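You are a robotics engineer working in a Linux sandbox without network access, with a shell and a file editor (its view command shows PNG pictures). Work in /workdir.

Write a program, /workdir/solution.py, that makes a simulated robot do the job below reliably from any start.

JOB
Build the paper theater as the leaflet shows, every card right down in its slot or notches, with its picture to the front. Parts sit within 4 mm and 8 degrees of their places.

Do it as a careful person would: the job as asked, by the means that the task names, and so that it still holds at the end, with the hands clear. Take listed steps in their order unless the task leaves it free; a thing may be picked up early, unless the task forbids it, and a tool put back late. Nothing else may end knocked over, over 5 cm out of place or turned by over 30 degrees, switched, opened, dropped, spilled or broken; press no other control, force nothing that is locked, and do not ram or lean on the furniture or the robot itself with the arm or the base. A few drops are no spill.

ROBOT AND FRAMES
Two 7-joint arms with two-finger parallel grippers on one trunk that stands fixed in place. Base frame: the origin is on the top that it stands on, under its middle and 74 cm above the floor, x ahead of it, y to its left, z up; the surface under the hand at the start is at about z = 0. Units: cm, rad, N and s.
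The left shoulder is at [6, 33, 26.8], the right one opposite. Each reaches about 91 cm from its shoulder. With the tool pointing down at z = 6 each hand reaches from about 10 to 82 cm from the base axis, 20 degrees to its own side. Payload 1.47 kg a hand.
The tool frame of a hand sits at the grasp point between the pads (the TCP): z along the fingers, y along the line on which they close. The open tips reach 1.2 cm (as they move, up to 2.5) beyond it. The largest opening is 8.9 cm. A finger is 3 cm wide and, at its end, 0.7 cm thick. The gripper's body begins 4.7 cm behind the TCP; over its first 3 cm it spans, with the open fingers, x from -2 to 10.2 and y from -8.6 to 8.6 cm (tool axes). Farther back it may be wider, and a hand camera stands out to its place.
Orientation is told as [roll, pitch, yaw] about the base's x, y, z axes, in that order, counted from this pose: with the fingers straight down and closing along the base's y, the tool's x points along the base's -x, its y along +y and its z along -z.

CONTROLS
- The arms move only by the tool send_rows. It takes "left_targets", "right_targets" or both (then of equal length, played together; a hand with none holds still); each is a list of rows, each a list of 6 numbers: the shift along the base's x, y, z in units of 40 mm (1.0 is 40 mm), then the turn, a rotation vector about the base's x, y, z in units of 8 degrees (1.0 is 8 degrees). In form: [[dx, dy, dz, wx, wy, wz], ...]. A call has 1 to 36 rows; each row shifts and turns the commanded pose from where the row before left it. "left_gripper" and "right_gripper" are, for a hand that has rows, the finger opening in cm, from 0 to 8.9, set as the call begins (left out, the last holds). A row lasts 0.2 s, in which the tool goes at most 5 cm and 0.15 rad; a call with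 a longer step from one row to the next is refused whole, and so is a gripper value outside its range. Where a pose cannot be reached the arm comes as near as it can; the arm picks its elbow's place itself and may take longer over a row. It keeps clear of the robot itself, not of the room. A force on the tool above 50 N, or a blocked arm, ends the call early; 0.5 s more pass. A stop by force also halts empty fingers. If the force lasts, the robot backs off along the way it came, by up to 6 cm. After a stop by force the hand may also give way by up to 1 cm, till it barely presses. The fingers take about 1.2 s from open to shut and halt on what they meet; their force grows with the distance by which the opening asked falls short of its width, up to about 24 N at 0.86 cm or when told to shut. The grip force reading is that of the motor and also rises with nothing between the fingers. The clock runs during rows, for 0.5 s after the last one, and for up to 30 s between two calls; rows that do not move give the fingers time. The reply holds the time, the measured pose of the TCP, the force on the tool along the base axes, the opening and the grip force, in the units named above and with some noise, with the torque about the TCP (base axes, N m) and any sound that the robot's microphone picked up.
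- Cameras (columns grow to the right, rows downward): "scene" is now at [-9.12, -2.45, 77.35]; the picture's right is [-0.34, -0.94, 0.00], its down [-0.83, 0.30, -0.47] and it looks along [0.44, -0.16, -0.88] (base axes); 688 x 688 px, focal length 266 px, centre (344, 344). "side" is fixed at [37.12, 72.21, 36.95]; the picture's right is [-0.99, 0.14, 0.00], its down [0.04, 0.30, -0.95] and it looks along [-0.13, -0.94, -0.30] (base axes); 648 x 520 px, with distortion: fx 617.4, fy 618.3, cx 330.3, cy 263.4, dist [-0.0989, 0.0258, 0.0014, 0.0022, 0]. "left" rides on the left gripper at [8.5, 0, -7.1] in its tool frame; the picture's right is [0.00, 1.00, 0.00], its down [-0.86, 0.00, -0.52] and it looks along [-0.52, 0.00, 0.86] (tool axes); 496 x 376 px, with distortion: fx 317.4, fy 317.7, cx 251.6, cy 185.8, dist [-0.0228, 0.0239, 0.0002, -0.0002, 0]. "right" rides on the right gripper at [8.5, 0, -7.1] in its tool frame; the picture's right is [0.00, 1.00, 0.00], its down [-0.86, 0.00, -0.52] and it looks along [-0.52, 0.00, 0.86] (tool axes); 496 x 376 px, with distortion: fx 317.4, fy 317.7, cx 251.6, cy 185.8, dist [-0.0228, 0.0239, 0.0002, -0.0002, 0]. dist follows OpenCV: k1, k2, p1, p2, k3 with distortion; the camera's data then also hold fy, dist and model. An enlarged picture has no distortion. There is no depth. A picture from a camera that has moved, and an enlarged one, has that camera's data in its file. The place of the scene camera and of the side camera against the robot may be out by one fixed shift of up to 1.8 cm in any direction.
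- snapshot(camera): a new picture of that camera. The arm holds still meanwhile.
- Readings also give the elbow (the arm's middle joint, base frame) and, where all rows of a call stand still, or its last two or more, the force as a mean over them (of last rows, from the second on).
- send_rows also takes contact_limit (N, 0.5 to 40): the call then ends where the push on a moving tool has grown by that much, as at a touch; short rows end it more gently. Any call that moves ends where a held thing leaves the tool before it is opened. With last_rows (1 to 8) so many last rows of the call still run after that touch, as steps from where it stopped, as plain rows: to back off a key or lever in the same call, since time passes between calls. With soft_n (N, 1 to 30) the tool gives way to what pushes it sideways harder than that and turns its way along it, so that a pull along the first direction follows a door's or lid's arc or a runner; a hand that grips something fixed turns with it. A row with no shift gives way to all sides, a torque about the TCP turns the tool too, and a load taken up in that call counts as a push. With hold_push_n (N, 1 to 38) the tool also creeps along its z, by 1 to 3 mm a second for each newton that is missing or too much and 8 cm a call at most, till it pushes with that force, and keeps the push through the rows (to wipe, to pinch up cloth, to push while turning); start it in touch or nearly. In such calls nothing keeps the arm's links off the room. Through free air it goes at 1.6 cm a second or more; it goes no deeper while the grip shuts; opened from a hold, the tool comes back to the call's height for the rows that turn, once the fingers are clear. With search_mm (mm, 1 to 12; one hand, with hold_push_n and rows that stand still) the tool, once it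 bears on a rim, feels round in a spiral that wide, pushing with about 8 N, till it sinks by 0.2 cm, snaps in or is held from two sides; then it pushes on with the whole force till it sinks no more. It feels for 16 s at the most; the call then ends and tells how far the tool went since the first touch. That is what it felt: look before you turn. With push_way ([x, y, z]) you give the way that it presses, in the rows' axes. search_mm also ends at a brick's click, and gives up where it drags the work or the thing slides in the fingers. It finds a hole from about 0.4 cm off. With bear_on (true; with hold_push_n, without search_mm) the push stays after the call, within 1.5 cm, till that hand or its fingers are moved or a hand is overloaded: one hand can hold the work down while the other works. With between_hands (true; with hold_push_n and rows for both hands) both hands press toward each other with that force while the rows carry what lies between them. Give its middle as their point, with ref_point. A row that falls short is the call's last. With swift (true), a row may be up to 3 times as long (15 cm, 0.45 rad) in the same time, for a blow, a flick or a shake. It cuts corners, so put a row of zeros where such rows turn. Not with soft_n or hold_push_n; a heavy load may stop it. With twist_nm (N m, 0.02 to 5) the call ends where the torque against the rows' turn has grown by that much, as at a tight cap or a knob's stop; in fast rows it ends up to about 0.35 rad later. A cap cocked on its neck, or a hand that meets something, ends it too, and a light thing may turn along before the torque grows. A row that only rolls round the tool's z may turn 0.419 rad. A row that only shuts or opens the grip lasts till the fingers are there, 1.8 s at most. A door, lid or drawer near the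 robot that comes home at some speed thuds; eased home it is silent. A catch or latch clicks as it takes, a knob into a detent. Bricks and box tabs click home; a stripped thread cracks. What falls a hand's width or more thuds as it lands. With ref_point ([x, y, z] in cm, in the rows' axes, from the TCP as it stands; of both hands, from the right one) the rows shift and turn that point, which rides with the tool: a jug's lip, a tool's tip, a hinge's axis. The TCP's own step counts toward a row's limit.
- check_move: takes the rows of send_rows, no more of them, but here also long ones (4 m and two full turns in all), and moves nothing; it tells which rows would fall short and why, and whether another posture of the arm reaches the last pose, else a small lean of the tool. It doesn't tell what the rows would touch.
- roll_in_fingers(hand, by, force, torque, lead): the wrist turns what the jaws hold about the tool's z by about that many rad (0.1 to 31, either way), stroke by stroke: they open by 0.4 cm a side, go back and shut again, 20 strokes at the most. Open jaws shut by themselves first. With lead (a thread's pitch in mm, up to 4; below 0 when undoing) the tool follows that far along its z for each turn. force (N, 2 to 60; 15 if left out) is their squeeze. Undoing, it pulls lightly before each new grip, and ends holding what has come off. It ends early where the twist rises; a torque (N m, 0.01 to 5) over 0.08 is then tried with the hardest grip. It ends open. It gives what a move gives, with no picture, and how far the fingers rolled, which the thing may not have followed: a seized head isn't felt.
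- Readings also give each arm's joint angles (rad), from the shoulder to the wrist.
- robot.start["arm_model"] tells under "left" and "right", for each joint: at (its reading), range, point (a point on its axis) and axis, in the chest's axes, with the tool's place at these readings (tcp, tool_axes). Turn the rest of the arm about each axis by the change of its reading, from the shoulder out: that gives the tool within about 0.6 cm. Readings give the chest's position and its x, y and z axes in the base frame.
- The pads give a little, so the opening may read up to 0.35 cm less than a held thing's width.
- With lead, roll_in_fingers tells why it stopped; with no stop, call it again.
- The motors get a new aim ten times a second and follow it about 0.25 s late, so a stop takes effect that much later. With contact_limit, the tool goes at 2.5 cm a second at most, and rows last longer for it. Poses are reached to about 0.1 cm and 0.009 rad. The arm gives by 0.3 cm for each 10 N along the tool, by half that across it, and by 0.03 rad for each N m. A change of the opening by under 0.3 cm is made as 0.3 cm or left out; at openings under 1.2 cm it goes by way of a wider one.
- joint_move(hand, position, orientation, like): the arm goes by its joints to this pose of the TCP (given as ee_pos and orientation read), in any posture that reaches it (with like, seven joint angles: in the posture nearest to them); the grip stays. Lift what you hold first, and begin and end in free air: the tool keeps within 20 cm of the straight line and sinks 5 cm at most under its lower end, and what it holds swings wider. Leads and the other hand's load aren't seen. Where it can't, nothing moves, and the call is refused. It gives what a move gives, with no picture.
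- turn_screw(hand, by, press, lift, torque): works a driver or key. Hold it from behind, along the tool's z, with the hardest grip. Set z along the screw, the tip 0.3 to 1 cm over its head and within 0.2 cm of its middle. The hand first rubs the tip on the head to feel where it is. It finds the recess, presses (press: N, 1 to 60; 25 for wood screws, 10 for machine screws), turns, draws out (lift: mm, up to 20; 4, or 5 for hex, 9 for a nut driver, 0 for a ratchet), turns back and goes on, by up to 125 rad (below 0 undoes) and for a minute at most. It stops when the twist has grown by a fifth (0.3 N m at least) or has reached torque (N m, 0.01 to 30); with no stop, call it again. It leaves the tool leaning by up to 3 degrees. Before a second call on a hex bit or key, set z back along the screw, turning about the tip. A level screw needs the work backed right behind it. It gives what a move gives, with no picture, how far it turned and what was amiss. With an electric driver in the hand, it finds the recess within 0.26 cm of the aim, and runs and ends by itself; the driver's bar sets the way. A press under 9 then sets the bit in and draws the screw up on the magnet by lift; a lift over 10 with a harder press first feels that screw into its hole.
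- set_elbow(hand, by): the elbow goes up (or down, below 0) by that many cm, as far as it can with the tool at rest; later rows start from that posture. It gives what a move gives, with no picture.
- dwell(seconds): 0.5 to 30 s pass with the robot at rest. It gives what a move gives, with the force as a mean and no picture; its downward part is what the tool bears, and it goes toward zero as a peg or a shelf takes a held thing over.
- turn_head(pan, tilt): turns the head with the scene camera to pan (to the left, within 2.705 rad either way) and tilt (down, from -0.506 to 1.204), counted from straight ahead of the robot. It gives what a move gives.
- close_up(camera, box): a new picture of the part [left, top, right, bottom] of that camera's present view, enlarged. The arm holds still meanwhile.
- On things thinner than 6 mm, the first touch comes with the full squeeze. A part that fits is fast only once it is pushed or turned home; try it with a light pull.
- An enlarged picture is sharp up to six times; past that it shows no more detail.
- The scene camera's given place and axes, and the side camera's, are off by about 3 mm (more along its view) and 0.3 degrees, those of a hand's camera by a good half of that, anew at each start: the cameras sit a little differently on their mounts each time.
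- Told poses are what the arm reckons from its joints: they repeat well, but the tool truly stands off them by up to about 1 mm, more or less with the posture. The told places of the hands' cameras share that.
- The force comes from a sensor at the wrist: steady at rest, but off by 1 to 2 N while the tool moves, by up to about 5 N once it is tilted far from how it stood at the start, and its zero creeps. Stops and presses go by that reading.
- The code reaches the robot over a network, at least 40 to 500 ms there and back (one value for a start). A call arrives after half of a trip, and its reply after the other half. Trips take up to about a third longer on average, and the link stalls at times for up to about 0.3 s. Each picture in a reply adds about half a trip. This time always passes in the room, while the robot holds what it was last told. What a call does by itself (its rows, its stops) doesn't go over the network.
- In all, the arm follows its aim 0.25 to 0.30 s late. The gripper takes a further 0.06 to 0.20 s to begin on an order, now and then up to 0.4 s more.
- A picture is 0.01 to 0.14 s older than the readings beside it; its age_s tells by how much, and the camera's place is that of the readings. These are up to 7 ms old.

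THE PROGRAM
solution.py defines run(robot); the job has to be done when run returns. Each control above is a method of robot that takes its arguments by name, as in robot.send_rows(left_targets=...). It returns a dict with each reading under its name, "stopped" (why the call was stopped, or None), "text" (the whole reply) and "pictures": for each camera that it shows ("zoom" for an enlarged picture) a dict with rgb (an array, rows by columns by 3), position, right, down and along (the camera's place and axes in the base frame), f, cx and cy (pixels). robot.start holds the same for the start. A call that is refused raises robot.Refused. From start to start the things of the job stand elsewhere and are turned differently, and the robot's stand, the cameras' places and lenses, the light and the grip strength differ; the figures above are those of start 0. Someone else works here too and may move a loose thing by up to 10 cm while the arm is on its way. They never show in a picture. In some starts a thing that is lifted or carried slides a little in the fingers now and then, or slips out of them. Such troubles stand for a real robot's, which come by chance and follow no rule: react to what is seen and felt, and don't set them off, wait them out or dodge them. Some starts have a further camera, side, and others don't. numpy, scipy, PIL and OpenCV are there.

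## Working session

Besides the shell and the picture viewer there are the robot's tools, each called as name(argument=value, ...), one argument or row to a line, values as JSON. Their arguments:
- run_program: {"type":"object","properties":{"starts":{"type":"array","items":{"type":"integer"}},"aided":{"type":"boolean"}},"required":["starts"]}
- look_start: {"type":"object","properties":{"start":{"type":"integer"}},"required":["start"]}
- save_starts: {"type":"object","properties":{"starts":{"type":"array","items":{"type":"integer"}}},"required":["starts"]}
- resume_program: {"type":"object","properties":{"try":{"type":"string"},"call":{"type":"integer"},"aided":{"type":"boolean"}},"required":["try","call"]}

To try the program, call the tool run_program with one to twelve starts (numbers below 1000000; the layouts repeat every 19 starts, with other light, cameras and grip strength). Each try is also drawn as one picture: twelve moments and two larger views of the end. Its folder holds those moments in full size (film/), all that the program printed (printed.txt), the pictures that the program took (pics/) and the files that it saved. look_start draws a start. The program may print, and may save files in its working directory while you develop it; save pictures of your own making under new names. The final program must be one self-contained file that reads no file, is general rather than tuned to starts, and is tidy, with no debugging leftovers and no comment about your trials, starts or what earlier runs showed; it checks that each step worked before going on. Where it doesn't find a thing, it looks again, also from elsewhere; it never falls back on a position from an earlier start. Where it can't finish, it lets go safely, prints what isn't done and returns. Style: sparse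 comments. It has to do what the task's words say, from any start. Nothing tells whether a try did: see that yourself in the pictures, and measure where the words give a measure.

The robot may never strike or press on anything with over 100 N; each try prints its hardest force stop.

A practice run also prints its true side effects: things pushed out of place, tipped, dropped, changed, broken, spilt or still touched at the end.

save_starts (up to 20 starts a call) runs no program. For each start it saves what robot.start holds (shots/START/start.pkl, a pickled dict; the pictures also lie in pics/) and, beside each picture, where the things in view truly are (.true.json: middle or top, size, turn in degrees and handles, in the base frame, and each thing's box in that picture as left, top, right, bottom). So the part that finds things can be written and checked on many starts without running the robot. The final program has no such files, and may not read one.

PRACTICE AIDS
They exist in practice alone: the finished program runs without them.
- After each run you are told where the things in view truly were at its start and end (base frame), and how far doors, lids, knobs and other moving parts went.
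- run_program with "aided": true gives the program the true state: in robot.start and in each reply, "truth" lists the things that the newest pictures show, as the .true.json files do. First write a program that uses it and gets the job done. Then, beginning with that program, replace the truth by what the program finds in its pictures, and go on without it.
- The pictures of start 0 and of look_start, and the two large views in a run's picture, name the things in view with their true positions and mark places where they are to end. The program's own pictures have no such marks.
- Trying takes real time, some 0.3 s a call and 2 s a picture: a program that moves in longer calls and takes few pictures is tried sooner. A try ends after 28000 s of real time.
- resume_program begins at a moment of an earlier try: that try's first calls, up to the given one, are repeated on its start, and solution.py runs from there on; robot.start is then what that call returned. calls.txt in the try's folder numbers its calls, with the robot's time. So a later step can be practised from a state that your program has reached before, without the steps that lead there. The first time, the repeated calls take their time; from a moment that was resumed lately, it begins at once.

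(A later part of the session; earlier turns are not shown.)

```bash
cd /workdir && cat src/c_vision3.py
```

```text
# ---------------------------------------------------------------- getting hold of a fallen card

MAP_CELL = 0.25
MAP = np.stack(np.meshgrid(np.arange(-30, 74, MAP_CELL), np.arange(-76, 76, MAP_CELL), 0, indexing="ij"), -1)[:, :, 0]
FEET = ((0, 0, 5.7), (6, 33, 7.7), (6, -33, 7.7))
HEADINGS = 24
AWKWARD = 16
GAPE = 1.7

Grasp = namedtuple("Grasp", "cost plan tool opening")
Slide = namedtuple("Slide", "cost hand station tools bears_down")


def table_edge(overview):
    """How far forward the table's front edge lies."""
    x, y = np.arange(3, -28, -0.1), np.r_[-20:-11, 12:21]
    strange = overview.at(np.stack(np.broadcast_arrays(x[None], y[:, None], 0), -1), overview.strange)[1]
    rough = x[np.argmax(np.median(strange, axis=0) > 0)]
    edges = Edges(np.stack(np.broadcast_arrays(rough, y, 0), 1), np.tile([1.0, 0, 0], (len(y), 1)))
    _, off, shows = nearest_edges(overview.view, np.eye(4), edges, None, 0.7)
    return rough + np.median(off[shows]) if shows.any() else -np.inf


def map_cells(points):
    cells = np.rint((points[..., :2] - MAP[0, 0, :2]) / MAP_CELL).astype(int)
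    return tuple(np.clip(cells[..., axis], 0, MAP.shape[axis] - 1) for axis in (0, 1))


def distance_to(mask):
    return cv2.distanceTransform((~mask).astype(np.uint8), cv2.DIST_L2, 5) * MAP_CELL


@functools.cache
def hand_points(opening, step):
    """Points all over the gripper's surface."""
    points = []
    for box in hand_boxes(opening) + np.tile([-0.08, 0.08], 3):
        axes = [np.linspace(a, b, 2 + int((b - a) / step)) for a, b in box.reshape(3, 2)]
        grid = np.stack(np.meshgrid(*axes), -1).reshape(-1, 3)
        points.append(grid[((grid == box[0::2]) | (grid == box[1::2])).any(1)])
    return np.vstack(points)


class Terrain:
    """How high things stand on the table: the known ones, and whatever else the sightings show."""

    def __init__(self, boards, cards, sightings, fallen=np.zeros((0, 3))):
        self.boards, self.edge = boards, table_edge(sightings[0])
        bare, covered, under_card = np.zeros((3, *MAP.shape[:2]), bool)
        for sighting in sightings:
            in_sight, strange = sighting.at(MAP, sighting.strange)
            bare |= in_sight & (strange < -0.5)
            covered |= in_sight & (strange > 0.5)
        under_card[map_cells(fallen)] = True
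        to_feet = np.min([norm(MAP[..., :2] - (x, y)) - radius for x, y, radius in FEET], 0)
        things = covered & ~bare & ~grown(under_card, 13) & (to_feet > 1) & (MAP[..., 0] > self.edge + 0.8)
        things = grown(~grown(~things, 5), 5)
        tops = np.zeros(things.shape, np.float32)
        for card in cards:
            points = apply(card.berth.pose, card.fine)
            np.maximum.at(tops, map_cells(points), points[:, 2] + 0.1)
        self.heights = np.max([top_under(boards, MAP), cv2.dilate(tops, np.ones((3, 3))), 3.0 * (to_feet < 0),
                               things * np.minimum(10 + 1.2 * distance_to(~things), 27)], 0).astype(np.float32)
        self.heights[MAP[..., 0] < self.edge + 0.25] = -70
        self.highest = cv2.dilate(self.heights, cv2.getStructuringElement(cv2.MORPH_ELLIPSE, (37, 37)))

    def under(self, points):
        return self.heights[map_cells(points)]

    def around(self, points):
        return self.highest[map_cells(points)]

    def clearance(self, tools, opening, step=0.6):
        """How high the gripper is above all things, for each of its poses."""
        tools = np.asarray(tools)
        points = hand_points(opening, step) @ tools[..., :3, :3].swapaxes(-1, -2) + tools[..., None, :3, 3]
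        return (points[..., 2] - self.under(points)).min(-1)


@functools.cache
def all_grips(card):
    """The usual grips, and others all round the outline that give the pads enough to hold."""
    grips, flat = list(card.grips), card.fine[:, ::2]
    for lean in np.radians(np.arange(-165, 181, 15)):
        axes = np.array([(math.cos(lean), -math.sin(lean)), (-math.sin(lean), -math.cos(lean))])
        across, along = axes @ flat.T
        for aside in np.linspace(across.min() + 0.7, across.max() - 0.7, 2 * int(np.ptp(across) / 2.4) + 1):
            beneath = along[np.abs(across - aside) < 1.4]
            for depth in (2.1, 1.6, 1.2):
                tip = beneath.min() + depth
                area, (u, z) = 0.04 * (beneath < tip).sum(), (aside, tip) @ axes
                leverage = abs(aside - axes[0] @ card.centre[::2])
                if area > 1.2:
                    grips.append(Grip(u, z, lean, 1.5 + 2 * min(abs(lean), 1.5) + 0.25 * leverage
                                      + 0.8 * short_of(area, 4) + 1.5 * short_of(depth, 2)))
    body = hand_boxes(1)[14:]
    return [grip for grip in grips
            if max(box_distance(body, apply(holding(grip, flip), card.points)) for flip in (0, np.pi)) > 0.3]


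def is_awkward(grip, flip):
    """Whether a card held so cannot be stood up."""
    return abs(grip.lean) > deg(80) or holding(grip, flip)[0, 2] < -0.1


def cheapest_ways(costs, start, turn_length):
    """From a start in a grid of costs by heading, x and y: the cost of getting to each node, and the node before."""
    nodes = np.arange(costs.size).reshape(costs.shape)
    links = []
    for step in ((1, 0, 0), (0, 1, 0), (0, 0, 1), (0, 1, 1), (0, 1, -1)):
        weights = (costs + np.roll(costs, step, (0, 1, 2))) / 2 * (turn_length if step[0] else math.hypot(*step))
        usable = np.isfinite(weights)
        links.append((weights[usable], nodes[usable], np.roll(nodes, step, (0, 1, 2))[usable]))
    weights, heads, tails = map(np.concatenate, zip(*links))
    graph = csr_matrix((weights, (heads, tails)), (costs.size,) * 2)
    totals, before = dijkstra(graph, directed=False, indices=nodes[start], return_predecessors=True)
    return totals.reshape(costs.shape), before


class Salvage:
    """Plans for a card that lies at some pose: to take it by its faces, or to slide it to the table's edge for that."""

    def __init__(self, planner, card, pose, terrain, failed):
        self.planner, self.card, self.pose, self.terrain, self.failed = planner, card, pose, terrain, failed
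        self.centre = apply(pose, card.centre)
        self.landing = functools.cache(self.best_landing)

    def best_landing(self, hand, grip, flip):
        if is_awkward(grip, flip):
            return Landing(AWKWARD, None, None, None)
        return self.planner.landing(self.card, hand, holding(grip, flip), self.card.seats, self.card.rests, AWKWARD)

    def hand_cost(self, hand):
        return 0.06 * norm(self.centre - self.planner.arms[hand].points[0])

    def doubt(self, hand, tool):
        """What speaks against a tool pose because ones like it have failed."""
        return sum((3 + 2 * (hand == its_hand)) * are_close(tool, other, 2.5, 0.4) + 1.5 * are_close(tool, other, 1.5, 4)
                   for its_hand, other in self.failed)

    def approach(self, hand, tool, card_pose, opening):
        """The station for moving the open fingers over a card's edge; its cost tells of any crowding."""
        points = apply(card_pose, self.card.points)
        local = apply(inverse(tool), points)
        back = tool @ shift(z=local[np.abs(local[:, 0]) < 2, 2].min() - TIP - 1.2)
        way = [tool, (tool + back) / 2] + [shift(z=up) @ back for up in (0, 2, 5, 9, 14)]
        gap = self.terrain.clearance(way, opening).min()
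        if gap < 0 or min(box_distance(hand_boxes(opening), apply(inverse(pose), points)) for pose in way) < 0.35:
            return Station(99, back, None)
        station = self.planner.station(hand, back, max(CRUISE + 5 - back[2, 3], 5), self.terrain, [tool])
        return station._replace(cost=station.cost + 8 * short_of(gap, 0.3))

    def grasp(self):
        """The best way to take the card as it lies; one that leads to no berth is awkward."""
        options = []
        for grip in all_grips(self.card):
            for flip in (0, np.pi):
                hold = holding(grip, flip)
                cost = grip.cost + AWKWARD * is_awkward(grip, flip)
                for pitch, opening in ((0, GAPE), (20, GAPE + 0.2), (-20, GAPE + 0.2), (40, GAPE + 0.5), (-40, GAPE + 0.5)):
                    tool = self.pose @ inverse(hold) @ shift(z=TIP - 0.6) @ turn(x=deg(pitch)) @ shift(z=0.6 - TIP)
                    if tool[2, 2] < 0.3 and self.terrain.clearance(tool, opening, 20) > 0:
                        options += [(cost + (pitch / 16) ** 2 + self.hand_cost(hand) + self.doubt(hand, tool),
                                     hand, grip, flip, tool, opening) for hand in HANDS]
        best = Grasp(TOO_COSTLY, None, None, None)
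        for cost, hand, grip, flip, tool, opening in sorted(options, key=lambda option: option[0])[:600]:
            if cost + 1 >= best.cost:
                break
            pick = self.approach(hand, tool, self.pose, opening)
            if cost + pick.cost < best.cost:
                landing = self.landing(hand, grip, flip)
                cost += pick.cost + (landing.cost if cost < AWKWARD or landing.berth else 0)
                plan = Plan(cost, hand, holding(grip, flip), pick, landing)
                best = min(best, Grasp(cost, plan, tool, opening), key=by_cost)
        return best

    def edge_goals(self, hand):
        """By heading, poses of the card part way over the table's edge at which a level hand takes it well."""
        card, edge = self.card, self.terrain.edge
        lying = (shift(z=HALF_THICK) @ turn(z=yaw_of(self.pose)) @ turn(x=math.copysign(np.pi / 2, self.pose[2, 1]))
                 @ shift(*-card.centre))
        grips = [(grip, flip) for grip in all_grips(card) for flip in (0, np.pi) if not is_awkward(grip, flip)]
        holds = np.array([holding(*grip) for grip in grips])
        for heading in range(HEADINGS):
            pose = turn(z=2 * np.pi * heading / HEADINGS) @ lying
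            tools = pose @ inverse(holds)
            inside = -0.3 - tools[:, 0] @ (0, 0, TIP, 1) - 1.55 * np.abs(tools[:, 0, 0])
            costs = [grip.cost for grip, _ in grips] + 12 * (1 - tools[:, 0, 2]) + short_of(inside, 1.5)
            usable = np.flatnonzero((tools[:, 0, 2] > 0.85) & (inside > 0.7))
            for k in sorted(usable, key=costs.item)[:4]:
                landing = self.landing(hand, *grips[k])
                if landing.berth:
                    forward = shift(edge + inside[k])
                    yield costs[k] + landing.cost, heading, forward @ tools[k], forward @ pose
                    break

    def sliding_costs(self, nodes):
        """What it costs to have the card at nodes of the map, by its heading, and how much of it is on obstacles."""
        terrain, rim = self.terrain, apply(self.pose, self.card.points)
        blocked = terrain.heights > 0.3
        for board in terrain.boards:
            if rim[:, 2].min() > board.top - 0.3 and top_under([board], self.centre):
                blocked &= (top_under([board], MAP) == 0) | (terrain.heights > board.top + 0.3)
        nearness = short_of(distance_to(blocked), 1.6) ** 2 + 3 * blocked
        overlaps = np.zeros((2, HEADINGS, *blocked[nodes].shape))
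        for k in range(HEADINGS):
            footprint = np.zeros((101, 101), np.float32)
            flat = apply(turn(z=2 * np.pi * k / HEADINGS) @ shift(*-self.centre) @ self.pose, self.card.fine)
            footprint[tuple(np.rint(flat[:, :2].T / MAP_CELL).astype(int) + 50)] = MAP_CELL ** 2
            overlaps[:, k] = [cv2.filter2D(np.float32(field), -1, footprint)[nodes] for field in (blocked, nearness)]
        inside = MAP[nodes][..., 0] - terrain.edge
        costs = (1 + np.maximum(overlaps[1], 0) + 0.3 * short_of(distance_to(terrain.heights > 6)[nodes], 8)
                 + sum(0.4 * short_of(norm(MAP[nodes] - (x, y, 0)), radius + 8) for x, y, radius in FEET)
                 + 2 * short_of(inside, 4) + np.where(inside > 0.2, 0, np.inf))
        costs[:, [0, -1]] = costs[:, :, [0, -1]] = np.inf
        return costs, overlaps[0]

    def way_to_edge(self):
        """Moves (x, y, yaw) from where the card lies, about a cm apart, along the best way to the table's edge."""
        cell = map_cells(self.centre)
        nodes = tuple(slice(index % 4, None, 4) for index in cell)
        start, places = (0, cell[0] // 4, cell[1] // 4), MAP[nodes][..., :2]
        away = norm(places - self.centre[:2])
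        costs, overlap = self.sliding_costs(nodes)
        costs[overlap > 0.3 + overlap[start] * (away < 9)] = np.inf
        elbow_room = distance_to(self.terrain.heights > 0.3)[nodes] - norm(self.card.points - self.card.centre).max()
        totals, before = cheapest_ways(costs, start, 4 + 0.02 * away + 0.5 * short_of(elbow_room, 4))
        ends = []
        for hand, arm in self.planner.arms.items():
            for cost, heading, tool, goal in self.edge_goals(hand):
                row = np.abs(places[:, 0, 0] - apply(goal, self.card.centre)[0] - 0.3).argmin()
                for column, y in enumerate(places[0, :, 1]):
                    total = totals[heading, row, column] + 8 * cost + 0.5 * (abs(y - arm.points[0, 1]) - 17) ** 2
                    ends.append((total, hand, shift(y=y) @ tool, shift(y=y) @ goal, (heading, row, column)))
        for total, hand, tool, goal, node in sorted(ends, key=lambda end: end[0])[:80]:
            if total < np.inf and self.approach(hand, tool, goal, GAPE).cost + self.doubt(hand, tool) < 6:
                indices = [np.ravel_multi_index(node, costs.shape)]
                while before[indices[0]] >= 0:
                    indices.insert(0, before[indices[0]])
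                headings, rows, columns = np.unravel_index(indices + indices[-1:], costs.shape)
                way = places[rows, columns] - self.centre[:2]
                way[0], way[-1] = 0, (apply(goal, self.card.centre) - self.centre)[:2]
                way[1:-1] = gaussian_filter1d(way, 1.5, axis=0, mode="nearest")[1:-1]
                return np.column_stack([way, np.unwrap(2 * np.pi * headings / HEADINGS)])
        return None

    def motions(self, moves):
        return shift(*self.centre) @ np.array([planar(*move) for move in moves]) @ shift(*-self.centre)

    def presses(self, moves):
        """Ways for the shut fingertips to bear on the card and take it along: their costs and the tool's poses."""
        card, motions = self.card, self.motions(moves)
        firm = cv2.erode(card.mask, np.ones((8, 8)), borderValue=0)[::4, ::4]
        spots = apply(self.pose, upright(np.argwhere(firm.T) * 0.4 - (10, 0))) + (0, 0, HALF_THICK)
        hollow = spots[:, 2] - self.terrain.under(spots) - 2 * HALF_THICK
        costs = 0.3 * norm(spots - self.centre) + 3 * short_of(-hollow, -0.15)
        usable = np.flatnonzero(hollow < 1.3)
        for k in {*spread_over(usable, 12), usable[costs[usable].argmin()]} if len(usable) else ():
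            levels = self.terrain.under(spots[k] + motions[:, :3, 3] - (0.4, 0, 0))
            count = np.argmin(np.r_[np.abs(levels - levels[0]) < 0.2, False])
            for yaw, lean in itertools.product(np.radians(np.arange(0, 360, 30)), np.radians([0, 25, -25])):
                tool = shift(*spots[k]) @ turn(z=yaw) @ turn(y=lean) @ shift(-1.3 * np.sign(lean)) @ ON_TIPTOE
                # Dragged along the line on which they close, the fingers chatter.
                chatter = abs(tool[:2, 1] @ moves[-1, :2]) / (norm(moves[-1]) + 0.01)
                yield costs[k] + 6 * abs(lean) + 4 * chatter ** 2 + 12 * (1 - count / len(moves)), motions[:count] @ tool

    def shoves(self, move):
        """Ways for the side of the shut fingers to push on the card's rim so that it makes about this move."""
        points, spread = apply(self.pose, self.card.points), norm(self.card.inside - self.card.centre).mean()
        wanted = move * (1, 1, spread)
        for bearing in np.radians(np.arange(0, 360, 20)):
            frame = planar(*self.centre[:2], bearing)
            along, across, heights = apply(inverse(frame), points).T
            for aside in np.linspace(across.min() + 0.3, across.max() - 0.3, 9):
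                first, grazed = (np.where(np.abs(across - aside) < half, along, np.inf).argmin() for half in (0.5, 1))
                effect = np.r_[frame[:2, 0], -across[first] / spread]
                likeness = effect @ wanted / (norm(effect) * norm(wanted))
                touching = frame @ shift(along[first], aside)
                level = self.terrain.under(apply(touching, corners((-4.3, -0.6, -0.8, 0.8, 0, 0)))).max()
                if likeness > 0.45 and along[first] < along[grazed] + 0.4 and 0 <= level < heights[first] + 0.05:
                    motions = self.motions(np.linspace(0, effect / (1, 1, spread) * norm(wanted) / norm(effect), 8))
                    hindered = np.mean(self.terrain.under(apply(motions[-1], points)) > heights + 0.2)
                    for lean, flip in itertools.product((0, deg(25)), (0, np.pi)):
                        stance = shift(z=level) @ turn(y=lean) @ shift(-1.55) @ turn(z=flip) @ ON_TIPTOE
                        ready = touching @ shift(-1) @ stance
                        if min(box_distance(hand_boxes(0), apply(inverse(ready), points - (0, 0, up))) for up in (0, 2)) > 0.3:
                            yield 12 * (1 - likeness + hindered ** 0.5) + 4 * lean, np.array([ready, *motions @ touching @ stance])

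    def slide(self):
        """The best way to get the card a stage on; a turn, and the last bit to the very edge, are stages of their own."""
        slope = math.acos(min(abs(self.pose[2, 1]), 1))
        way = self.way_to_edge() if slope < deg(42) else None
        if way is None:
            return None
        straight = np.argmax(np.r_[way[:, 2] != 0, True])
        count = straight - 4 * (straight == len(way) > 10)
        if slope > deg(4):
            rim = apply(self.pose, self.card.points)
            count = min(count, 4 + np.argmax([self.terrain.under(rim + (x, y, 0)).max() < 0.3 for x, y, _ in way] + [True]))
        must_turn = straight < min(4, len(way))
        handicap = -8 if must_turn or slope > deg(14) else 8
        move = way[min(straight + 3, len(way) - 1) if must_turn else min(count - 1, 7)]
        strokes = ([(cost + max(-handicap, 0), tools, True) for cost, tools in self.presses(way[:count])]
                   + [(cost + max(handicap, 0), tools, False) for cost, tools in self.shoves(move)])
        options = []
        for cost, tools, bears_down in strokes:
            if len(tools):
                inside = (tools @ inverse(tools[1 - bears_down]))[:, 0] @ np.r_[self.centre, 1] - self.terrain.edge
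                going = (self.terrain.clearance(shift(z=0.5) @ tools, 0, 1.6) > 0) & (bears_down | (inside > 2.5))
                reach = np.argmin(np.r_[going, False])
                options += [(cost + 12 * (1 - count / len(tools)) + 8 / count + self.hand_cost(hand) + self.doubt(hand, tools[0]),
                             hand, tools[:count], bears_down)
                            for count in {reach, reach // 2, reach // 4} if count > 2 - bears_down for hand in HANDS]
        best = Slide(TOO_COSTLY, *[None] * 4)
        for cost, hand, tools, bears_down in sorted(options, key=lambda option: option[0])[:200]:
            if cost + 1 >= best.cost:
                break
            if self.terrain.clearance(shift(z=0.5) @ tools, 0).min() > 0:
                station = self.planner.station(hand, tools[0], CRUISE + 3 - tools[0, 2, 3], self.terrain, tools[::-3][::-1])
                best = min(best, Slide(cost + station.cost, hand, station, tools, bears_down), key=by_cost)
        return best if best.hand else None


def laying_station(planner, terrain, card, hand, hold):
    """The station for setting a held card down aslant where the table is bare, so that it comes to lie flat."""
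    room = distance_to((terrain.heights > 0.3) | (terrain.heights < 0))
    points, options = apply(hold, card.points), []
    for yaw, tilt in itertools.product(np.radians(np.arange(0, 360, 30)), (deg(45), -deg(45))):
        tool = turn(z=yaw) @ turn(x=tilt) @ TOOL_DOWN
        lowest = apply(tool, np.vstack([points, hand_points(3, 20)]))[:, 2].min()
        tool = shift(*-apply(tool @ hold, card.centre)[:2], 0.5 - lowest) @ tool
        lying = apply(tool, points * (1, 1, 1.4) - (0, 0, 0.4 * points[:, 2].max()))
        for x, y in itertools.product(range(4, 25, 4), range(-24, 25, 4)):
            crowding = short_of(room[map_cells(lying + (x, y, 0))].min(), 4)
            options.append((crowding ** 2 + 0.1 * math.hypot(x - 8, y - 16 * planner.arms[hand].side), shift(x, y) @ tool))
    best = Station(TOO_COSTLY, None, None)
    for cost, tool in sorted(options, key=lambda option: option[0]):
        if cost + 1 >= best.cost:
            break
        away = tool @ shift(z=-7)
        if terrain.clearance([tool, away, shift(z=4) @ tool], 3).min() > 0:
            station = planner.station(hand, tool, CRUISE, terrain, [away])
            best = min(best, station._replace(cost=cost + station.cost), key=by_cost)
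    if best.posture is None:
        raise Trouble("there is no room to lay the card down")
    return best
```

```bash
cd /workdir && sed -n 1,314p src/a_kit.py
```

```text
"""Builds the paper theater card by card, in the leaflet's order.

Lengths are in cm, angles in rad, poses are 4 x 4 matrices in the robot's base frame.
A card's or board's own frame has x to the right (seen from the front), y to the back
and z up, with the origin under its middle.
"""
import contextlib
import copy
import functools
import itertools
import math
from collections import namedtuple

import cv2
import numpy as np
from scipy.ndimage import gaussian_filter, gaussian_filter1d, maximum_filter1d, uniform_filter
from scipy.sparse import csr_matrix
from scipy.sparse.csgraph import dijkstra
from scipy.spatial import KDTree
from scipy.spatial.transform import Rotation

HANDS = ("left", "right")
deg = math.radians


class Trouble(Exception):
    """A step did not work out."""


class GivenUp(Exception):
    """The job cannot be finished."""


class OutOfReach(Trouble):
    """An arm cannot get to a pose."""


class Moved(Trouble):
    """A board is not where it was last seen."""

    def __init__(self, board):
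        super().__init__(f"the {board.name} is not where it was")
        self.board = board


# ---------------------------------------------------------------- geometry

def shift(x=0.0, y=0.0, z=0.0):
    pose = np.eye(4)
    pose[:3, 3] = x, y, z
    return pose


def turn(x=0.0, y=0.0, z=0.0):
    pose = np.eye(4)
    pose[:3, :3] = cv2.Rodrigues(np.array([x, y, z], float))[0]
    return pose


def nudge(move):
    return shift(*move[:3]) @ turn(*move[3:])


def planar(x, y, yaw):
    return shift(x, y) @ turn(z=yaw)


def yaw_of(pose):
    return math.atan2(pose[1, 0], pose[0, 0])


def levelled(pose):
    return planar(*pose[:2, 3], yaw_of(pose))


def wrap(angle):
    return (angle + np.pi) % (2 * np.pi) - np.pi


def are_close(pose, other, distance, angle):
    off = inverse(pose) @ other
    return norm(off[:3, 3]) < distance and norm(rotvec(off)) < angle


def apply(pose, points):
    return np.asarray(points, float) @ pose[:3, :3].T + pose[:3, 3]


def inverse(pose):
    return np.linalg.inv(pose)


def rotvec(matrix):
    return Rotation.from_matrix(matrix[..., :3, :3]).as_rotvec()


def norm(vectors):
    return np.linalg.norm(vectors, axis=-1)


def upright(outline, y=0.0):
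    outline = np.asarray(outline, float)
    return np.insert(outline, 1, y, axis=-1)


def corners(box):
    return np.array([[x, y, z] for x in box[0:2] for y in box[2:4] for z in box[4:6]])


def spread_over(points, count):
    return points[np.linspace(0, len(points) - 1, count).astype(int)]


def grown(mask, size):
    return cv2.dilate(mask.astype(np.uint8), np.ones((size, size))) > 0


# ---------------------------------------------------------------- the kit

HALF_THICK = 0.15
TAB = 1.5


def mirrored(half):
    return half + [(-u, z) for u, z in half[::-1] if u]


def tab(half_width):
    return [(half_width - 0.2, 0), (half_width, 0.2), (half_width, TAB)]


def notch(u, edge, depth, funnel):
    """A funnelled notch, counter-clockwise; depth is below 0 in a top edge."""
    way = np.sign(depth)
    side = [(0.18 + funnel, edge), (0.18, edge + way * funnel), (0.18, edge + depth)]
    return [(u - way * du, z) for du, z in side] + [(u + way * du, z) for du, z in side[::-1]]


def arc(u, z, a, b, start, end, count):
    return [(u + a * math.cos(t), z + b * math.sin(t))
            for t in np.radians(np.linspace(start, end, count))]


def tall_outline(half_tab):
    return mirrored(tab(half_tab) + [(9.5, TAB), (9.5, 14)] + notch(8, 14, -1.2, 0.3))


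def hill_outline():
    crest = [(u, 6.7 + 0.8 * math.sin(math.pi * (u + 1.4) / 7.6)) for u in np.linspace(8.8, -8.8, 17)]
    foot = tab(7) + [(8.8, TAB)]
    return foot + crest + [(-u, z) for u, z in foot[::-1]]


def fence_outline():
    half = tab(6) + [(8, TAB), (8, 2.1)]
    for u in np.arange(7.5, 0, -1.25):
        half += [(u + 0.31, 2.1), (u + 0.31, 3.3), (u, 3.7), (u - 0.31, 3.3), (u - 0.31, 2.1)]
    return mirrored(half + [(0.31, 2.1), (0.31, 3.3), (0, 3.7)])


def hanger_outline(bar, ornaments):
    below = []
    for u, shape in ornaments:
        below += [(u - 0.25, bar)] + [(u + du, z) for du, z in shape] + [(u + 0.25, bar)]
    return (notch(-8, bar, 0.5, 0.3) + below + notch(8, bar, 0.5, 0.3)
            + [(9.5, bar), (9.5, bar + 1.8), (-9.5, bar + 1.8), (-9.5, bar)])


ARCH_WINDOW = arc(0, 9.2, 7.4, 3.05, 180, 0, 15) + [(7.4, 2.35), (-7.4, 2.35)]
STAR = [(-0.25, 1.7), (-0.35, 1.5), (-1.14, 1.37), (-0.63, 0.77), (-0.7, 0), (0, 0.3),
        (0.7, 0), (0.63, 0.77), (1.14, 1.37), (0.35, 1.5), (0.25, 1.7)]
MOON = arc(0, 1.4, 1.4, 1.4, 100, 440, 18)
CLOUD = (arc(0, 1.2, 1.1, 1.1, 103, 160, 4) + arc(-1.1, 0.8, 0.8, 0.8, 90, 270, 7)
         + arc(1.2, 0.7, 0.7, 0.7, -90, 90, 7) + arc(0, 1.2, 1.1, 1.1, 12, 77, 4))
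PINE = mirrored(tab(1.2) + [(1.4, TAB), (1.4, 1.9), (0.5, 1.9), (0.5, 2.5), (2.7, 2.5), (1.4, 4.3),
                            (2.2, 4.3), (1.03, 6.1), (1.6, 6.1), (0, 9.3)])
COTTAGE = mirrored(tab(2) + [(2.5, TAB), (2.5, 4.5), (3.1, 4.5), (1.9, 6.9)])
COTTAGE[7:7] = [(1.5, 6.9), (1.5, 7.7), (0.85, 7.7), (0.85, 6.9)]
HEDGEHOG = (tab(1.7) + [(2.7, TAB), (3.25, 1.8), (2.95, 2.27), (3.38, 2.72), (2.95, 3.1), (3.25, 3.55),
                        (2.7, 3.77), (2.8, 4.3), (2.2, 4.4), (2.2, 4.95), (1.3, 5.2), (0.3, 5.4),
                        (-0.7, 5.1), (-1.7, 4.3), (-3.6, 3.25), (-3.6, 2.95), (-2.4, 2.1), (-2.4, TAB)]
            + [(-u, z) for u, z in tab(1.7)[::-1]])
TOADSTOOL = mirrored(tab(0.9) + [(1.1, TAB), (0.65, 4.1)] + arc(0, 4.1, 2.1, 2.2, 0, 82, 7))
RAIL = mirrored(notch(6, 0, 1.0, 0.4) + [(7.5, 0), (7.5, 3.4)] + notch(2.4, 3.4, -0.9, 0.28))

Grip = namedtuple("Grip", "u z lean cost")


class Board:
    """The theater's base or a card holder: a slotted block; a slot is (u, v, half length)."""

    def __init__(self, name, half_depth, top, slots):
        self.name = name
        self.half_size = (10.5, half_depth)
        self.top = top
        self.slots = slots
        self.pose = None
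        self.just_found = self.vouched_for = False


class Berth:
    """Where a card stands on a board, and how deep it goes in there."""

    def __init__(self, board, local, depth):
        self.board, self.local, self.depth = board, local, depth
        self.is_slot = local[2, 3] < board.top

    @property
    def pose(self):
        return self.board.pose @ self.local


class Card:
    """A part of the kit: its shape, its berths in the holders and in the theater, and where it is now."""

    def __init__(self, name, hue, outline, rests, seats, grips, releases=(np.eye(4),), window=None):
        self.name, self.hue, self.rests, self.seats = name, hue, rests, seats
        self.grips, self.releases = grips, releases
        self.berth, self.home, self.facing_known = rests[0], False, True
        self.is_like_wood = 15 < hue < 50
        self.loops = [np.array(loop, float) for loop in (outline, window) if loop]
        u, z = self.loops[0].T
        self.height, self.half_width = z.max(), np.abs(u).max()
        self.crown, self.half_foot = u[z > self.height - 0.005].mean(), np.abs(u[z < 0.05]).max()
        self.mask = mask = np.zeros((150, 200), np.uint8)
        cv2.fillPoly(mask, [np.round(loop * 10 + (100, 0)).astype(np.int32) for loop in self.loops], 1)
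        self.inside, self.fine = (upright(np.argwhere(mask[::step, ::step].T) * step / 10 - (10, 0)) for step in (6, 2))
        self.centre = self.fine.mean(0)
        self.points = np.vstack([self.inside, upright(outline_samples(self.loops, 0.6)[0]), upright(self.loops[0])])
        self.tree = KDTree(self.fine)
        self.strips = []
        for row in range(0, 150, 5):
            ends = np.flatnonzero(np.diff(np.r_[0, mask[row:row + 5].any(0), 0])) / 10 - 10.05
            self.strips += [(a, b, row / 10, min(row / 10 + 0.5, self.height)) for a, b in ends.reshape(-1, 2)]

    def mismatch(self, pose, other):
        """How far the card at one pose sticks out of itself at another."""
        return self.tree.query(apply(inverse(other) @ pose, self.points))[0].max()


def outline_samples(loops, step, margin=0.0):
    """Evenly spread points on counter-clockwise loops, and the outward normals there."""
    points, normals = [], []
    for loop in loops:
        loop = np.asarray(loop, float)
        for a, b in zip(loop, np.roll(loop, -1, 0)):
            length = norm(b - a)
            if length > 2 * margin + 0.05:
                along = (b - a) / length
                count = max(1, round((length - 2 * margin) / step))
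                for s in margin + (np.arange(count) + 0.5) * (length - 2 * margin) / count:
                    points.append(a + s * along)
                    normals.append((along[1], -along[0]))
    return np.array(points), np.array(normals)


def top_grips(z, places=(0,), lowest=0.0, cost=0.0):
    """Finger tips at height z of the card, upright or leaning in the card's plane."""
    return [Grip(u - 0.8 * math.sin(lean), max(z, lowest + 1.55 * abs(math.sin(lean))), lean,
                 cost + 0.25 * abs(u - places[0]) + 2.7 * abs(lean))
            for u in places for lean in np.radians([0, 15, -15, 28, -28, 40, -40])]


def end_grips(height_left, height_right):
    """Leaning grips at a card's ends, which keep the knuckles beside a taller neighbour."""
    return [Grip(side * u, z, side * deg(lean), cost)
            for u, lean, cost in ((8.3, 36, 0), (7.8, 45, 0.5), (8.5, 30, 0.35))
            for side, z in ((-1, height_left), (1, height_right))]


def part_way(depth, tilt):
    """Where the night sky leaves the knuckles no room, a card is let go part way in, tilted forward."""
    return shift(z=TAB) @ turn(x=deg(tilt)) @ shift(z=-depth)


def make_kit():
    """The base, the two holders, and the cards in the leaflet's order."""
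    base = Board("theater base", 7.6, 2.2, [(0, 6, 8.17), (0, 3.6, 7.17), (-4.6, 1.2, 1.37), (3.4, 1.2, 2.17),
                                            (-1.2, -1.2, 1.87), (5.6, -1.2, 1.07), (0, -3.6, 6.17), (0, -6, 7.67)])
    rows = [(0, v, 9.97) for v in (-7.2, -3.6, 0, 3.6, 7.2)]
    one, two = (Board(f"holder of the {tallest}", 8.8, 1.8, rows) for tallest in ("night sky", "stage arch"))

    def packed(holder, u, v):
        return [Berth(holder, shift(u, v, 0.5) @ turn(z=yaw), 1.3) for yaw in (0, np.pi)]

    def slot(u, v):
        return [Berth(base, shift(u, v, 0.7), TAB)]

    def across(u):
        return [Berth(base, shift(u, 0, 12.5) @ turn(z=deg(yaw)), 2.2) for yaw in (90, -90)]

    def hung(v, z):
        return [Berth(base, shift(0, v, z), 1.4)]

    rail_grips = top_grips(1.7, (0, 4.4, -4.4), 1.6)
    return base, (one, two), [
        Card("night sky", 228, tall_outline(8), packed(one, 0, 7.2), slot(0, 6),
             top_grips(8.8) + top_grips(11.3, cost=4)),
        Card("hill", 165, hill_outline(), packed(two, 0, 3.6) + packed(one, 0, 7.2), slot(0, 3.6),
             end_grips(4.1, 3.7) + top_grips(6.7, (2.4,), cost=1), (np.eye(4), part_way(0.45, 7))),
        Card("pine tree", 125, PINE, packed(one, 5.2, 0), slot(-4.6, 1.2), top_grips(7.5), [part_way(0.8, 2)]),
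        Card("cottage", 25, COTTAGE, packed(two, 4, -3.6), slot(3.4, 1.2), top_grips(5.4), [part_way(0.55, 5)]),
        Card("hedgehog", 22, HEDGEHOG, packed(one, -4.2, 0), slot(-1.2, -1.2), top_grips(3.2, (0.5,))),
        Card("toadstool", 10, TOADSTOOL, packed(two, -5, -3.6), slot(5.6, -1.2), top_grips(4.1)),
        Card("fence", 95, fence_outline(), packed(one, 0, -7.2), slot(0, -3.6), top_grips(1.85, (0, 3.75, -3.75), 1.8)),
        Card("stage arch", 345, tall_outline(7.5), packed(two, 0, 7.2), slot(0, -6),
             top_grips(10.3) + top_grips(11.6, cost=4), window=ARCH_WINDOW),
        Card("left rail", 32, RAIL, packed(two, 0, -7.2), across(-8), rail_grips),
        Card("right rail", 32, RAIL, packed(one, 0, -3.6), across(8), rail_grips),
        Card("moon hanger", 48, hanger_outline(5.2, ((-2.6, STAR), (3, MOON))), packed(one, 0, 3.6),
             hung(2.4, 9.3), top_grips(3.4)),
        Card("cloud hanger", 262, hanger_outline(3.9, ((-4.8, CLOUD), (4.8, CLOUD))), packed(two, 0, 0),
             hung(-2.4, 10.6), top_grips(2.1, lowest=1.8)),
    ]
```

```bash
cd /workdir && cat dev/t_salv.py; cat dev/ed.py; sed -n 1,200p dev/wrap.py | cut -c1-200
```

```text
import sys; KEYS=sys.argv[1:]; sys.argv=['','x']; sys.path.insert(0,'/workdir/dev')
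from t_find import *
REF={**pickle.load(open('/workdir/dev/ref.pkl','rb'))}; ims=[]
for key in KEYS or keys:
    d=D[key]; base,H,C,card=world(S,d); P=S.Planner(d['start'],base,C); _,boards,sg=sightings(d,(-1,0,1)); pose=REF[key]; t=time.time()
    T=S.Terrain(boards,[c for c in C if c.berth],[overview(d)]+sg,S.apply(pose,card.fine)); sv=S.Salvage(P,card,pose,T,[]); t1=time.time()
    g=sv.grasp(); t2=time.time(); txt='-'
    if g.plan:
        h=S.inverse(g.plan.hold); pit=np.degrees(np.arcsin((S.inverse(pose)@g.tool)[1,2]))
        txt='%s c%.1f lean %.0f tip(%.1f %.1f) pitch %.0f -> %s'%(g.plan.hand,g.cost,np.degrees(np.arctan2(-h[0,2],-h[2,2])),*S.apply(h,(0,0,S.TIP))[::2],pit,g.plan.landing.berth and g.plan.landing.berth.board.name[:7])
    s=sv.slide() if not(g.plan and g.plan.landing.berth) else None
    print(key,card.name[:7],'edge %.2f'%T.edge,txt,'| slide',s and '%s c%.1f n%d press%d lean %.0f'%(s.hand,s.cost,len(s.tools),s.bears_down,np.degrees(np.arccos(-s.tools[0][2,2]))),'t %.1f %.1f %.1f'%(t1-t,t2-t1,time.time()-t2),flush=True)
    if not(g.plan and g.plan.landing.berth):
        im=np.clip(60+T.heights*12,0,255).astype(np.uint8)[...,None].repeat(3,2); m=sv.way_to_edge() if abs(pose[2,1])>0.75 else None
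        pl=lambda p,c: cv2.polylines(im,[np.array(S.map_cells(S.apply(p,S.upright(card.loops[0])))[::-1]).T.astype(np.int32).copy()],True,c,1)
        for M in (sv.motions(m)[::-4] if m is not None else []): pl(M@pose,(0,200,255))
        pl(pose,(0,0,255))
        if s:
            pl(s.tools[-1]@S.inverse(s.tools[1-s.bears_down])@pose,(0,255,0))
            for T_ in s.tools[[0,-1]]: cv2.polylines(im,[np.array(S.map_cells(S.apply(T_,[(-1.5,-.7,S.TIP),(1.5,-.7,S.TIP),(1.5,.7,S.TIP),(-1.5,.7,S.TIP)]))[::-1]).T.astype(np.int32).copy()],True,(255,0,255) if s.bears_down else (255,255,0),1)
        im=im[30:370,70:540][::-1,::-1].copy(); cv2.putText(im,key,(2,14),0,0.5,(0,0,255)); ims.append(im)
pickle.dump(ims,open('/tmp/ims%d.pkl'%(len(KEYS)%2),'wb'))
def sub(path, old, new, n=1):
    path='/workdir/src/'+path if not path.startswith('/') else path
    s=open(path).read(); assert s.count(old)==n,(path,old,s.count(old)); open(path,'w').write(s.replace(old,new))
def between(path, a, b, new):
    path='/workdir/src/'+path if not path.startswith('/') else path
    s=open(path).read(); i=s.index(a); j=s.index(b,i+1) if b else len(s); open(path,'w').write(s[:i]+new+s[j:])


# ======== development wrapper (not part of the final program)
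import pickle, traceback, time, base64
np.set_printoptions(precision=3, suppress=True, linewidth=220)
DEV = dict(cards=None, resume=None, extra=None)
class Proxy:
    def __init__(s, robot):
        s._r = robot; s.start = robot.start; s.Refused = robot.Refused; s.log = []; s.t = 0; s.truth = {}; s.n = 0; s.npic = 0
    def __getattr__(s, name):
        def f(**k):
            s.n += 1
            try: r = getattr(s._r, name)(**k)
            except s.Refused as e:
                print('   REFUSED #%d' % s.n, name, k.get('hand'), np.round(k.get('like', 0), 2), e); s.log.append((s.n, name, k, {'refused': str(e)})); raise
            s.t = r.get('t', s.t)
            s.npic += len(r.get('pictures') or {})
            slim = {a: b for a, b in r.items() if a != 'pictures'}
            slim['pictures'] = {c: {a: b for a, b in p.items() if a != 'rgb'} for c, p in (r.get('pictures') or {}).items()}
            s.log.append((s.n, name, k, slim))
            if r.get('stopped') and 'as much as was asked' not in r['stopped']: print('   STOP #%d' % s.n, name, r['stopped'][:200])
            for key in r:
                if 'out of reach' in key: print('   SHORT #%d' % s.n, r[key][:150])
                if 'sound' in key or 'hear' in key: print('   SOUND #%d' % s.n, key, r[key])
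            return r
        return f
def boards(b): return dict(base=b.base, sky=b.holders[0], arch=b.holders[1])
def fp(p): return '(%.2f %.2f %.2f°)' % (p[0, 3], p[1, 3], math.degrees(yaw_of(p)))
def wrap_method(cls, name, after):
    orig = getattr(cls, name)
    def f(self, *a, **k):
        try: r = orig(self, *a, **k)
        except Exception as e:
            if not hasattr(e, 'told'): e.told = 1; print('   ! #%d %s: %s %s' % (PX.n, name, type(e).__name__, e))
            raise
        if after: after(self, r, *a, **k)
        return r
    setattr(cls, name, f)
_fit_board, _fit_card, _camera_fix = fit_board, fit_card, camera_fix
LAST = {}; FITS = []
def fit_board(view, board, pose, cards, reach):
    r = _fit_board(view, board, pose, cards, reach); LAST['b'] = (r, inverse(pose) @ r.pose, reach)
    FITS.append(('board', PX.npic, [k for k, b in boards(BD).items() if b is board][0], view.pose, pose, [(c.name, l) for c, l in cards], reach, tuple(r), np.packbits(view.clear))); return r
def fit_card(view, card, pose, *a, **k):
    r = _fit_card(view, card, pose, *a, **k); LAST['c'] = r if LAST.get('cn') != PX.n or r.quality > LAST['c'].quality else LAST['c']; LAST['cn'] = PX.n
    FITS.append(('card', PX.npic, card.name, view.pose, pose, a, k, tuple(r), np.packbits(view.clear))); return r
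def camera_fix(*a):
    r = _camera_fix(*a); print('  camera_fix', r[0][:3, 3], rotvec(r[0]) * 1000, fp(r[1].pose), 'q%.2f n%d' % r[1][1:]); return r
def _look(self, r, hand, board, *a, **k):
    f, d, reach = LAST['b']; print('  #%d look %s q%.2f n%d reach %g d%s' % (PX.n, fp(board.pose), f.quality, f.count, reach, fp(d)))
def _show(self, r, *a):
    d = inverse(self.plan.hold) @ self.hold; print('  #%d show q%.2f d' % (PX.n, LAST['c'].quality), d[[0, 2], 3], '%.2f°' % math.degrees(rotvec(d)[1]), 'raw', np.round((inverse(self.rig.tool(self.han
def _plan(self, p, card, *a):
    LAST['hold'] = p.hold; t = inverse(p.hold)
    print('== %s #%d t%.0f %s cost %.1f lean %.0f u %.1f' % (card.name, PX.n, PX.t, p.hand, p.cost, math.degrees(math.atan2(-t[0, 2], -t[2, 2])), t[0, 3]))
    STATES[PX.n] = snapshot_state(BD)
STATES = {}
def berth_state(b, c, berth):
    if berth is None: return None
    if berth in c.seats + c.rests: return (c.seats + c.rests).index(berth)
    return (b.boards.index(berth.board), berth.local, berth.depth)
def berth_from(b, c, s):
    return None if s is None else (c.seats + c.rests)[s] if isinstance(s, int) else Berth(b.boards[s[0]], s[1], s[2])
OV = {}
def snapshot_state(b):
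    cur = LAST.get('cur', b.cards[0])
    if b.overview is not None and not OV:
        v = b.overview.view
        OV.update(view={k: x for k, x in v.__dict__.items() if k not in ('rgb', 'clear')}, jpg=cv2.imencode('.jpg', v.rgb.astype(np.uint8), [1, 93])[1], boards=[x.pose for x in b.boards], joints={h: b
    return pickle.dumps(dict(boards={k: v.pose for k, v in boards(b).items()}, cards=[(berth_state(b, c, c.berth), c.home, c.facing_known) for c in b.cards], mount=b.mount_error, head=b.head_error,
        trail=b.trail, cur=b.cards.index(cur), origin=berth_state(b, cur, b.tried.origin), headview={k: (v if k not in ('rgb', 'clear') else None) for k, v in b.rig.head.__dict__.items()}))
def restore_state(b, blob):
    d = pickle.loads(base64.b64decode(blob)); OV.update(pickle.loads(base64.b64decode(DEV['ov'])))
    v = View(dict(PX.start['pictures']['scene'], rgb=cv2.imdecode(OV['jpg'], 1))); v.__dict__.update(OV['view'])
    for x, p in zip(b.boards, OV['boards']): x.pose = p
    joints = b.rig.joints; b.rig.joints = lambda h: OV['joints'][h]; b.overview = b.sighting(v, np.array([25, 0, 0])); b.rig.joints = joints
    for k, v in d['boards'].items(): boards(b)[k].pose = v
    for c, (s, home, fk) in zip(b.cards, d['cards']): c.berth, c.home, c.facing_known = berth_from(b, c, s), home, fk
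    b.mount_error, b.head_error, b.trail = d['mount'], d['head'], d['trail']
    cur = b.cards[d['cur']]; DEV['first'] = d['cur']; DEV['origin'] = (cur, berth_from(b, cur, d['origin']))
    b.rig.head = View(PX.start['pictures']['scene']); b.rig.head.__dict__.update({k: v for k, v in d['headview'].items() if v is not None})
_line = Rig.line
def line(self, hand, poses, pace=2.5, limit=None, rest=0):
    r = _line(self, hand, poses, pace, limit, rest)
    if pace < 0.3 or not r:
        hold = BD.hold if BD.card is not None else np.eye(4)
        e = inverse(poses[-1] @ hold) @ self.tool(hand) @ hold
        print('    #%d line %s z%.2f err' % (PX.n, 'ok  ' if r else 'STOP', (self.tool(hand) @ hold)[2, 3]), np.round(e[:3, 3], 2), np.round(rotvec(e) * 1000), 'F', self.state[hand + '_ft_force'], sel
    return r
Rig.line = line
_swing = Rig.swing
def swing(self, hand, pose, posture):
    r = _swing(self, hand, pose, posture); d = self.joints(hand) - posture
    if np.abs(d).max() > 0.4: print('    #%d swing posture off' % PX.n, d)
    return r
Rig.swing = swing
wrap_method(Builder, 'look', _look); wrap_method(Builder, 'show', _show); wrap_method(Planner, 'plan', _plan)
wrap_method(Builder, 'search', lambda s, r, v, b: r and print('  #%d found' % PX.n, b.name, fp(b.pose)))
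wrap_method(Builder, 'calibrate', lambda s, r, h: print('  head', h, apply(s.head_error[h], (15, 0, 29)) - (15, 0, 29), rotvec(s.head_error[h]) * 1000))
for _n in ('advance', 'calibrate_mount', 'find'): wrap_method(Builder, _n, None)
wrap_method(Builder, 'feed_in', lambda s, r, *a: print('  fed %.2f' % r))
wrap_method(Builder, 'press_home', lambda s, r, *a: print('  pressed %.2f' % r))
wrap_method(Planner, 'press_plan', lambda s, r, *a: print('  press with', r[0], 'yaw %.0f cost %.1f' % (math.degrees(yaw_of(inverse(r[1]) @ TOOL_DOWN)), r[2].cost)))
def pose_text(card, p): return 'c(%.1f %.1f %.1f) n%s up%s' % (*apply(p, card.centre), np.round(p[:3, 1], 2), np.round(p[:3, 2], 2))
TRUE = {}
def true_text(card):
    key = 'notched rail' if 'rail' in card.name else card.name; ts = [t for t in BD.rig.state.get('truth', []) if t['name'].startswith(key)]
    return ' '.join('T%s y%.0f t%.0f' % (t['centre'], t['yaw'], t['tilt']) for t in ts)
_verdict = Hunt.verdict
def verdict(self, *a):
    t = time.process_time(); r = _verdict(self, *a)
    print('  #%d verdict n%d r%.2f l%.2f' % (PX.n, len(self.sightings), *r[1:]), pose_text(self.card, r[0]), 'mid', np.round(apply(r[0], (0, 0, self.card.height / 2)), 1), true_text(self.card)); FITS.
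Hunt.verdict = verdict
_recover = Builder.recover
def recover(self, card):
    STATES[PX.n] = snapshot_state(self); print('>> recover %s #%d t%.0f' % (card.name, PX.n, PX.t)); _recover(self, card)
    if card.berth: print('  berth', card.berth.board.name, fp(card.berth.local), card.facing_known)
Builder.recover = recover
def _grasp(self, g):
    if not g.plan: return print('  no grasp')
    h = inverse(g.plan.hold); print('  grasp %s c%.1f lean %.0f tip(%.1f %.1f) pitch %.0f z%s -> %s' % (g.plan.hand, g.cost, math.degrees(math.atan2(-h[0, 2], -h[2, 2])), *apply(h, (0, 0, TIP))[::2], 
wrap_method(Salvage, 'grasp', _grasp)
wrap_method(Salvage, 'slide', lambda s, r: print('  slide', r and '%s c%.1f n%d %s lean %.0f edge %.2f turn %.0f to %s' % (r.hand, r.cost, len(r.tools), 'press' if r.bears_down else 'shove', math.degr
wrap_method(Rig, 'wipe', lambda s, r, h, p, f: print('    #%d wiped err' % PX.n, np.round((s.tool(h) - p[-1])[:3, 3], 2), np.round(rotvec(s.tool(h) @ inverse(p[-1])) * 1000), 'F', s.state[h + '_ft_for
wrap_method(Builder, 'lay_down', lambda s, r: print('  #%d laid down' % PX.n, s.trail[0]))
wrap_method(Builder, 'shut_on', lambda s, r, c, h, *a: s.tried.poses and print('  #%d shut' % PX.n, r, s.rig.opening(h), s.rig.state[h + '_ft_force']))
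wrap_method(Builder, 'survey', lambda s, r: print('  edge %.2f' % table_edge(s.overview)))
_pict = shows_a_picture
def shows_a_picture(view, card, pose):
    r = _pict(view, card, pose); print('    picture', r, 'front toward camera', view.eye(pose)[1] < 0); return r
_marks = rim_marks; MARKS = {}
def rim_marks(view, card, others):
    r = _marks(view, card, others); MARKS.setdefault(card.name, []).extend(r); return r
def _astray(self, r):
    print('  #%d inspected' % PX.n, ' '.join('%s %.2f/%d' % (k.split()[0], np.mean(v or [0]), len(v)) for k, v in MARKS.items()), '! ASTRAY %s' % [c.name for c in r] if r else ''); MARKS.clear()
    if r and 'truth' in self.rig.state: report(self.rig.state['truth'], 'NOW')
wrap_method(Builder, 'astray', _astray)
def report(truth, tag='TRUTH'):
    b = [t for t in truth if t['name'] == 'theater base']
    if not b: return print('NO BASE IN TRUTH')
    pose = planar(*b[0]['centre'][:2], deg(b[0]['yaw'])); out = []; bad = 0
    mine = BD.base.pose
    if mine is not None and abs(wrap(yaw_of(mine) - yaw_of(pose))) < deg(0.7) and norm((mine - pose)[:2, 3]) < 0.15: pose = planar(*b[0]['centre'][:2], yaw_of(mine))
    for c in BD.cards:
        want = apply(c.seats[0].local, (0, 0, c.height / 2)); key = 'notched rail' if 'rail' in c.name else c.name
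        ts = [t for t in truth if t['name'].startswith(key)]
        if not ts: out.append(c.name + ' ?'); continue
        t = min(ts, key=lambda t: norm(apply(inverse(pose), t['centre']) - want)); e = apply(inverse(pose), t['centre']) - want
        a = math.degrees(wrap(deg(t['yaw']) - yaw_of(pose @ c.seats[0].local))); a = (a + 90) % 180 - 90 if 'rail' in c.name else a
        ok = norm(e) < 0.4 and abs(a) < 8 and t['tilt'] < 8; bad += not ok
        out.append('%s%s %.2f %.2f %.2f y%.0f t%d' % ('' if ok else 'BAD ', c.name.split()[0], *e, a, t['tilt']))
    print(tag + ' bad=%d:' % bad, ' | '.join(out))
_init = Builder.__init__
def init(self, robot):
    global BD
    _init(self, robot); BD = self
    if DEV['resume']:
        restore_state(self, DEV['resume']); self.prepare = lambda: None
Builder.__init__ = init
_advance = Builder.advance
def advance(self, card):
    if card.home or (DEV['cards'] is not None and self.cards.index(card) not in DEV['cards']): return True
    LAST['cur'] = card
    if DEV.get('origin') and DEV['origin'][0] is card: self.tried.origin = DEV.pop('origin')[1] or self.tried.origin
    r = _advance(self, card)
    if r and DEV['extra']: DEV['extra'](self, card)
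    return r
Builder.advance = advance
_run = run
def run(robot):
    global PX
    PX = Proxy(robot)
    if DEV['resume'] and 'arm_model' not in robot.start: PX.start = {**pickle.loads(base64.b64decode(DEV['start'])), **{k: v for k, v in robot.start.items() if k != 'pictures'}}
    if DEV['resume']: PX.start = dict(PX.start); PX.start['pictures'] = {'scene': dict(rgb=np.zeros((688, 688, 3), np.uint8), right=[1,0,0], down=[0,1,0], along=[0,0,1], position=[0,0,0], f=1, cx=1, c
    t0 = time.process_time(); import sys; out = sys.stdout; sys.stdout = open('log.txt', 'w', buffering=1)
    try: _run(PX)
    except Trouble as e: print('GAVE UP', e)
    except Exception: traceback.print_exc(file=__import__('sys').stdout)
    finally:
        try:
            BD.head_view(apply(BD.base.pose, corners((-12, 12, -10, 10, 0, 17))), 'left')
            if 'truth' in BD.rig.state: report(BD.rig.state['truth'])
        except Exception: traceback.print_exc(file=__import__('sys').stdout)
        print('END t%.0f calls %d pics %d cpu %.0f' % (PX.t, PX.n, PX.npic, time.process_time() - t0))
        sys.stdout = out; print(' '.join(l[:60].strip() for l in open('log.txt') if l.startswith(('TRUTH bad', 'Not fin', 'Traceback', 'END')))[:200])
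        pickle.dump(dict(log=PX.log, states=STATES, ov=OV, fits=FITS, start={k: v for k, v in PX.start.items() if k != 'pictures'}), open('log.pkl', 'wb'))
```

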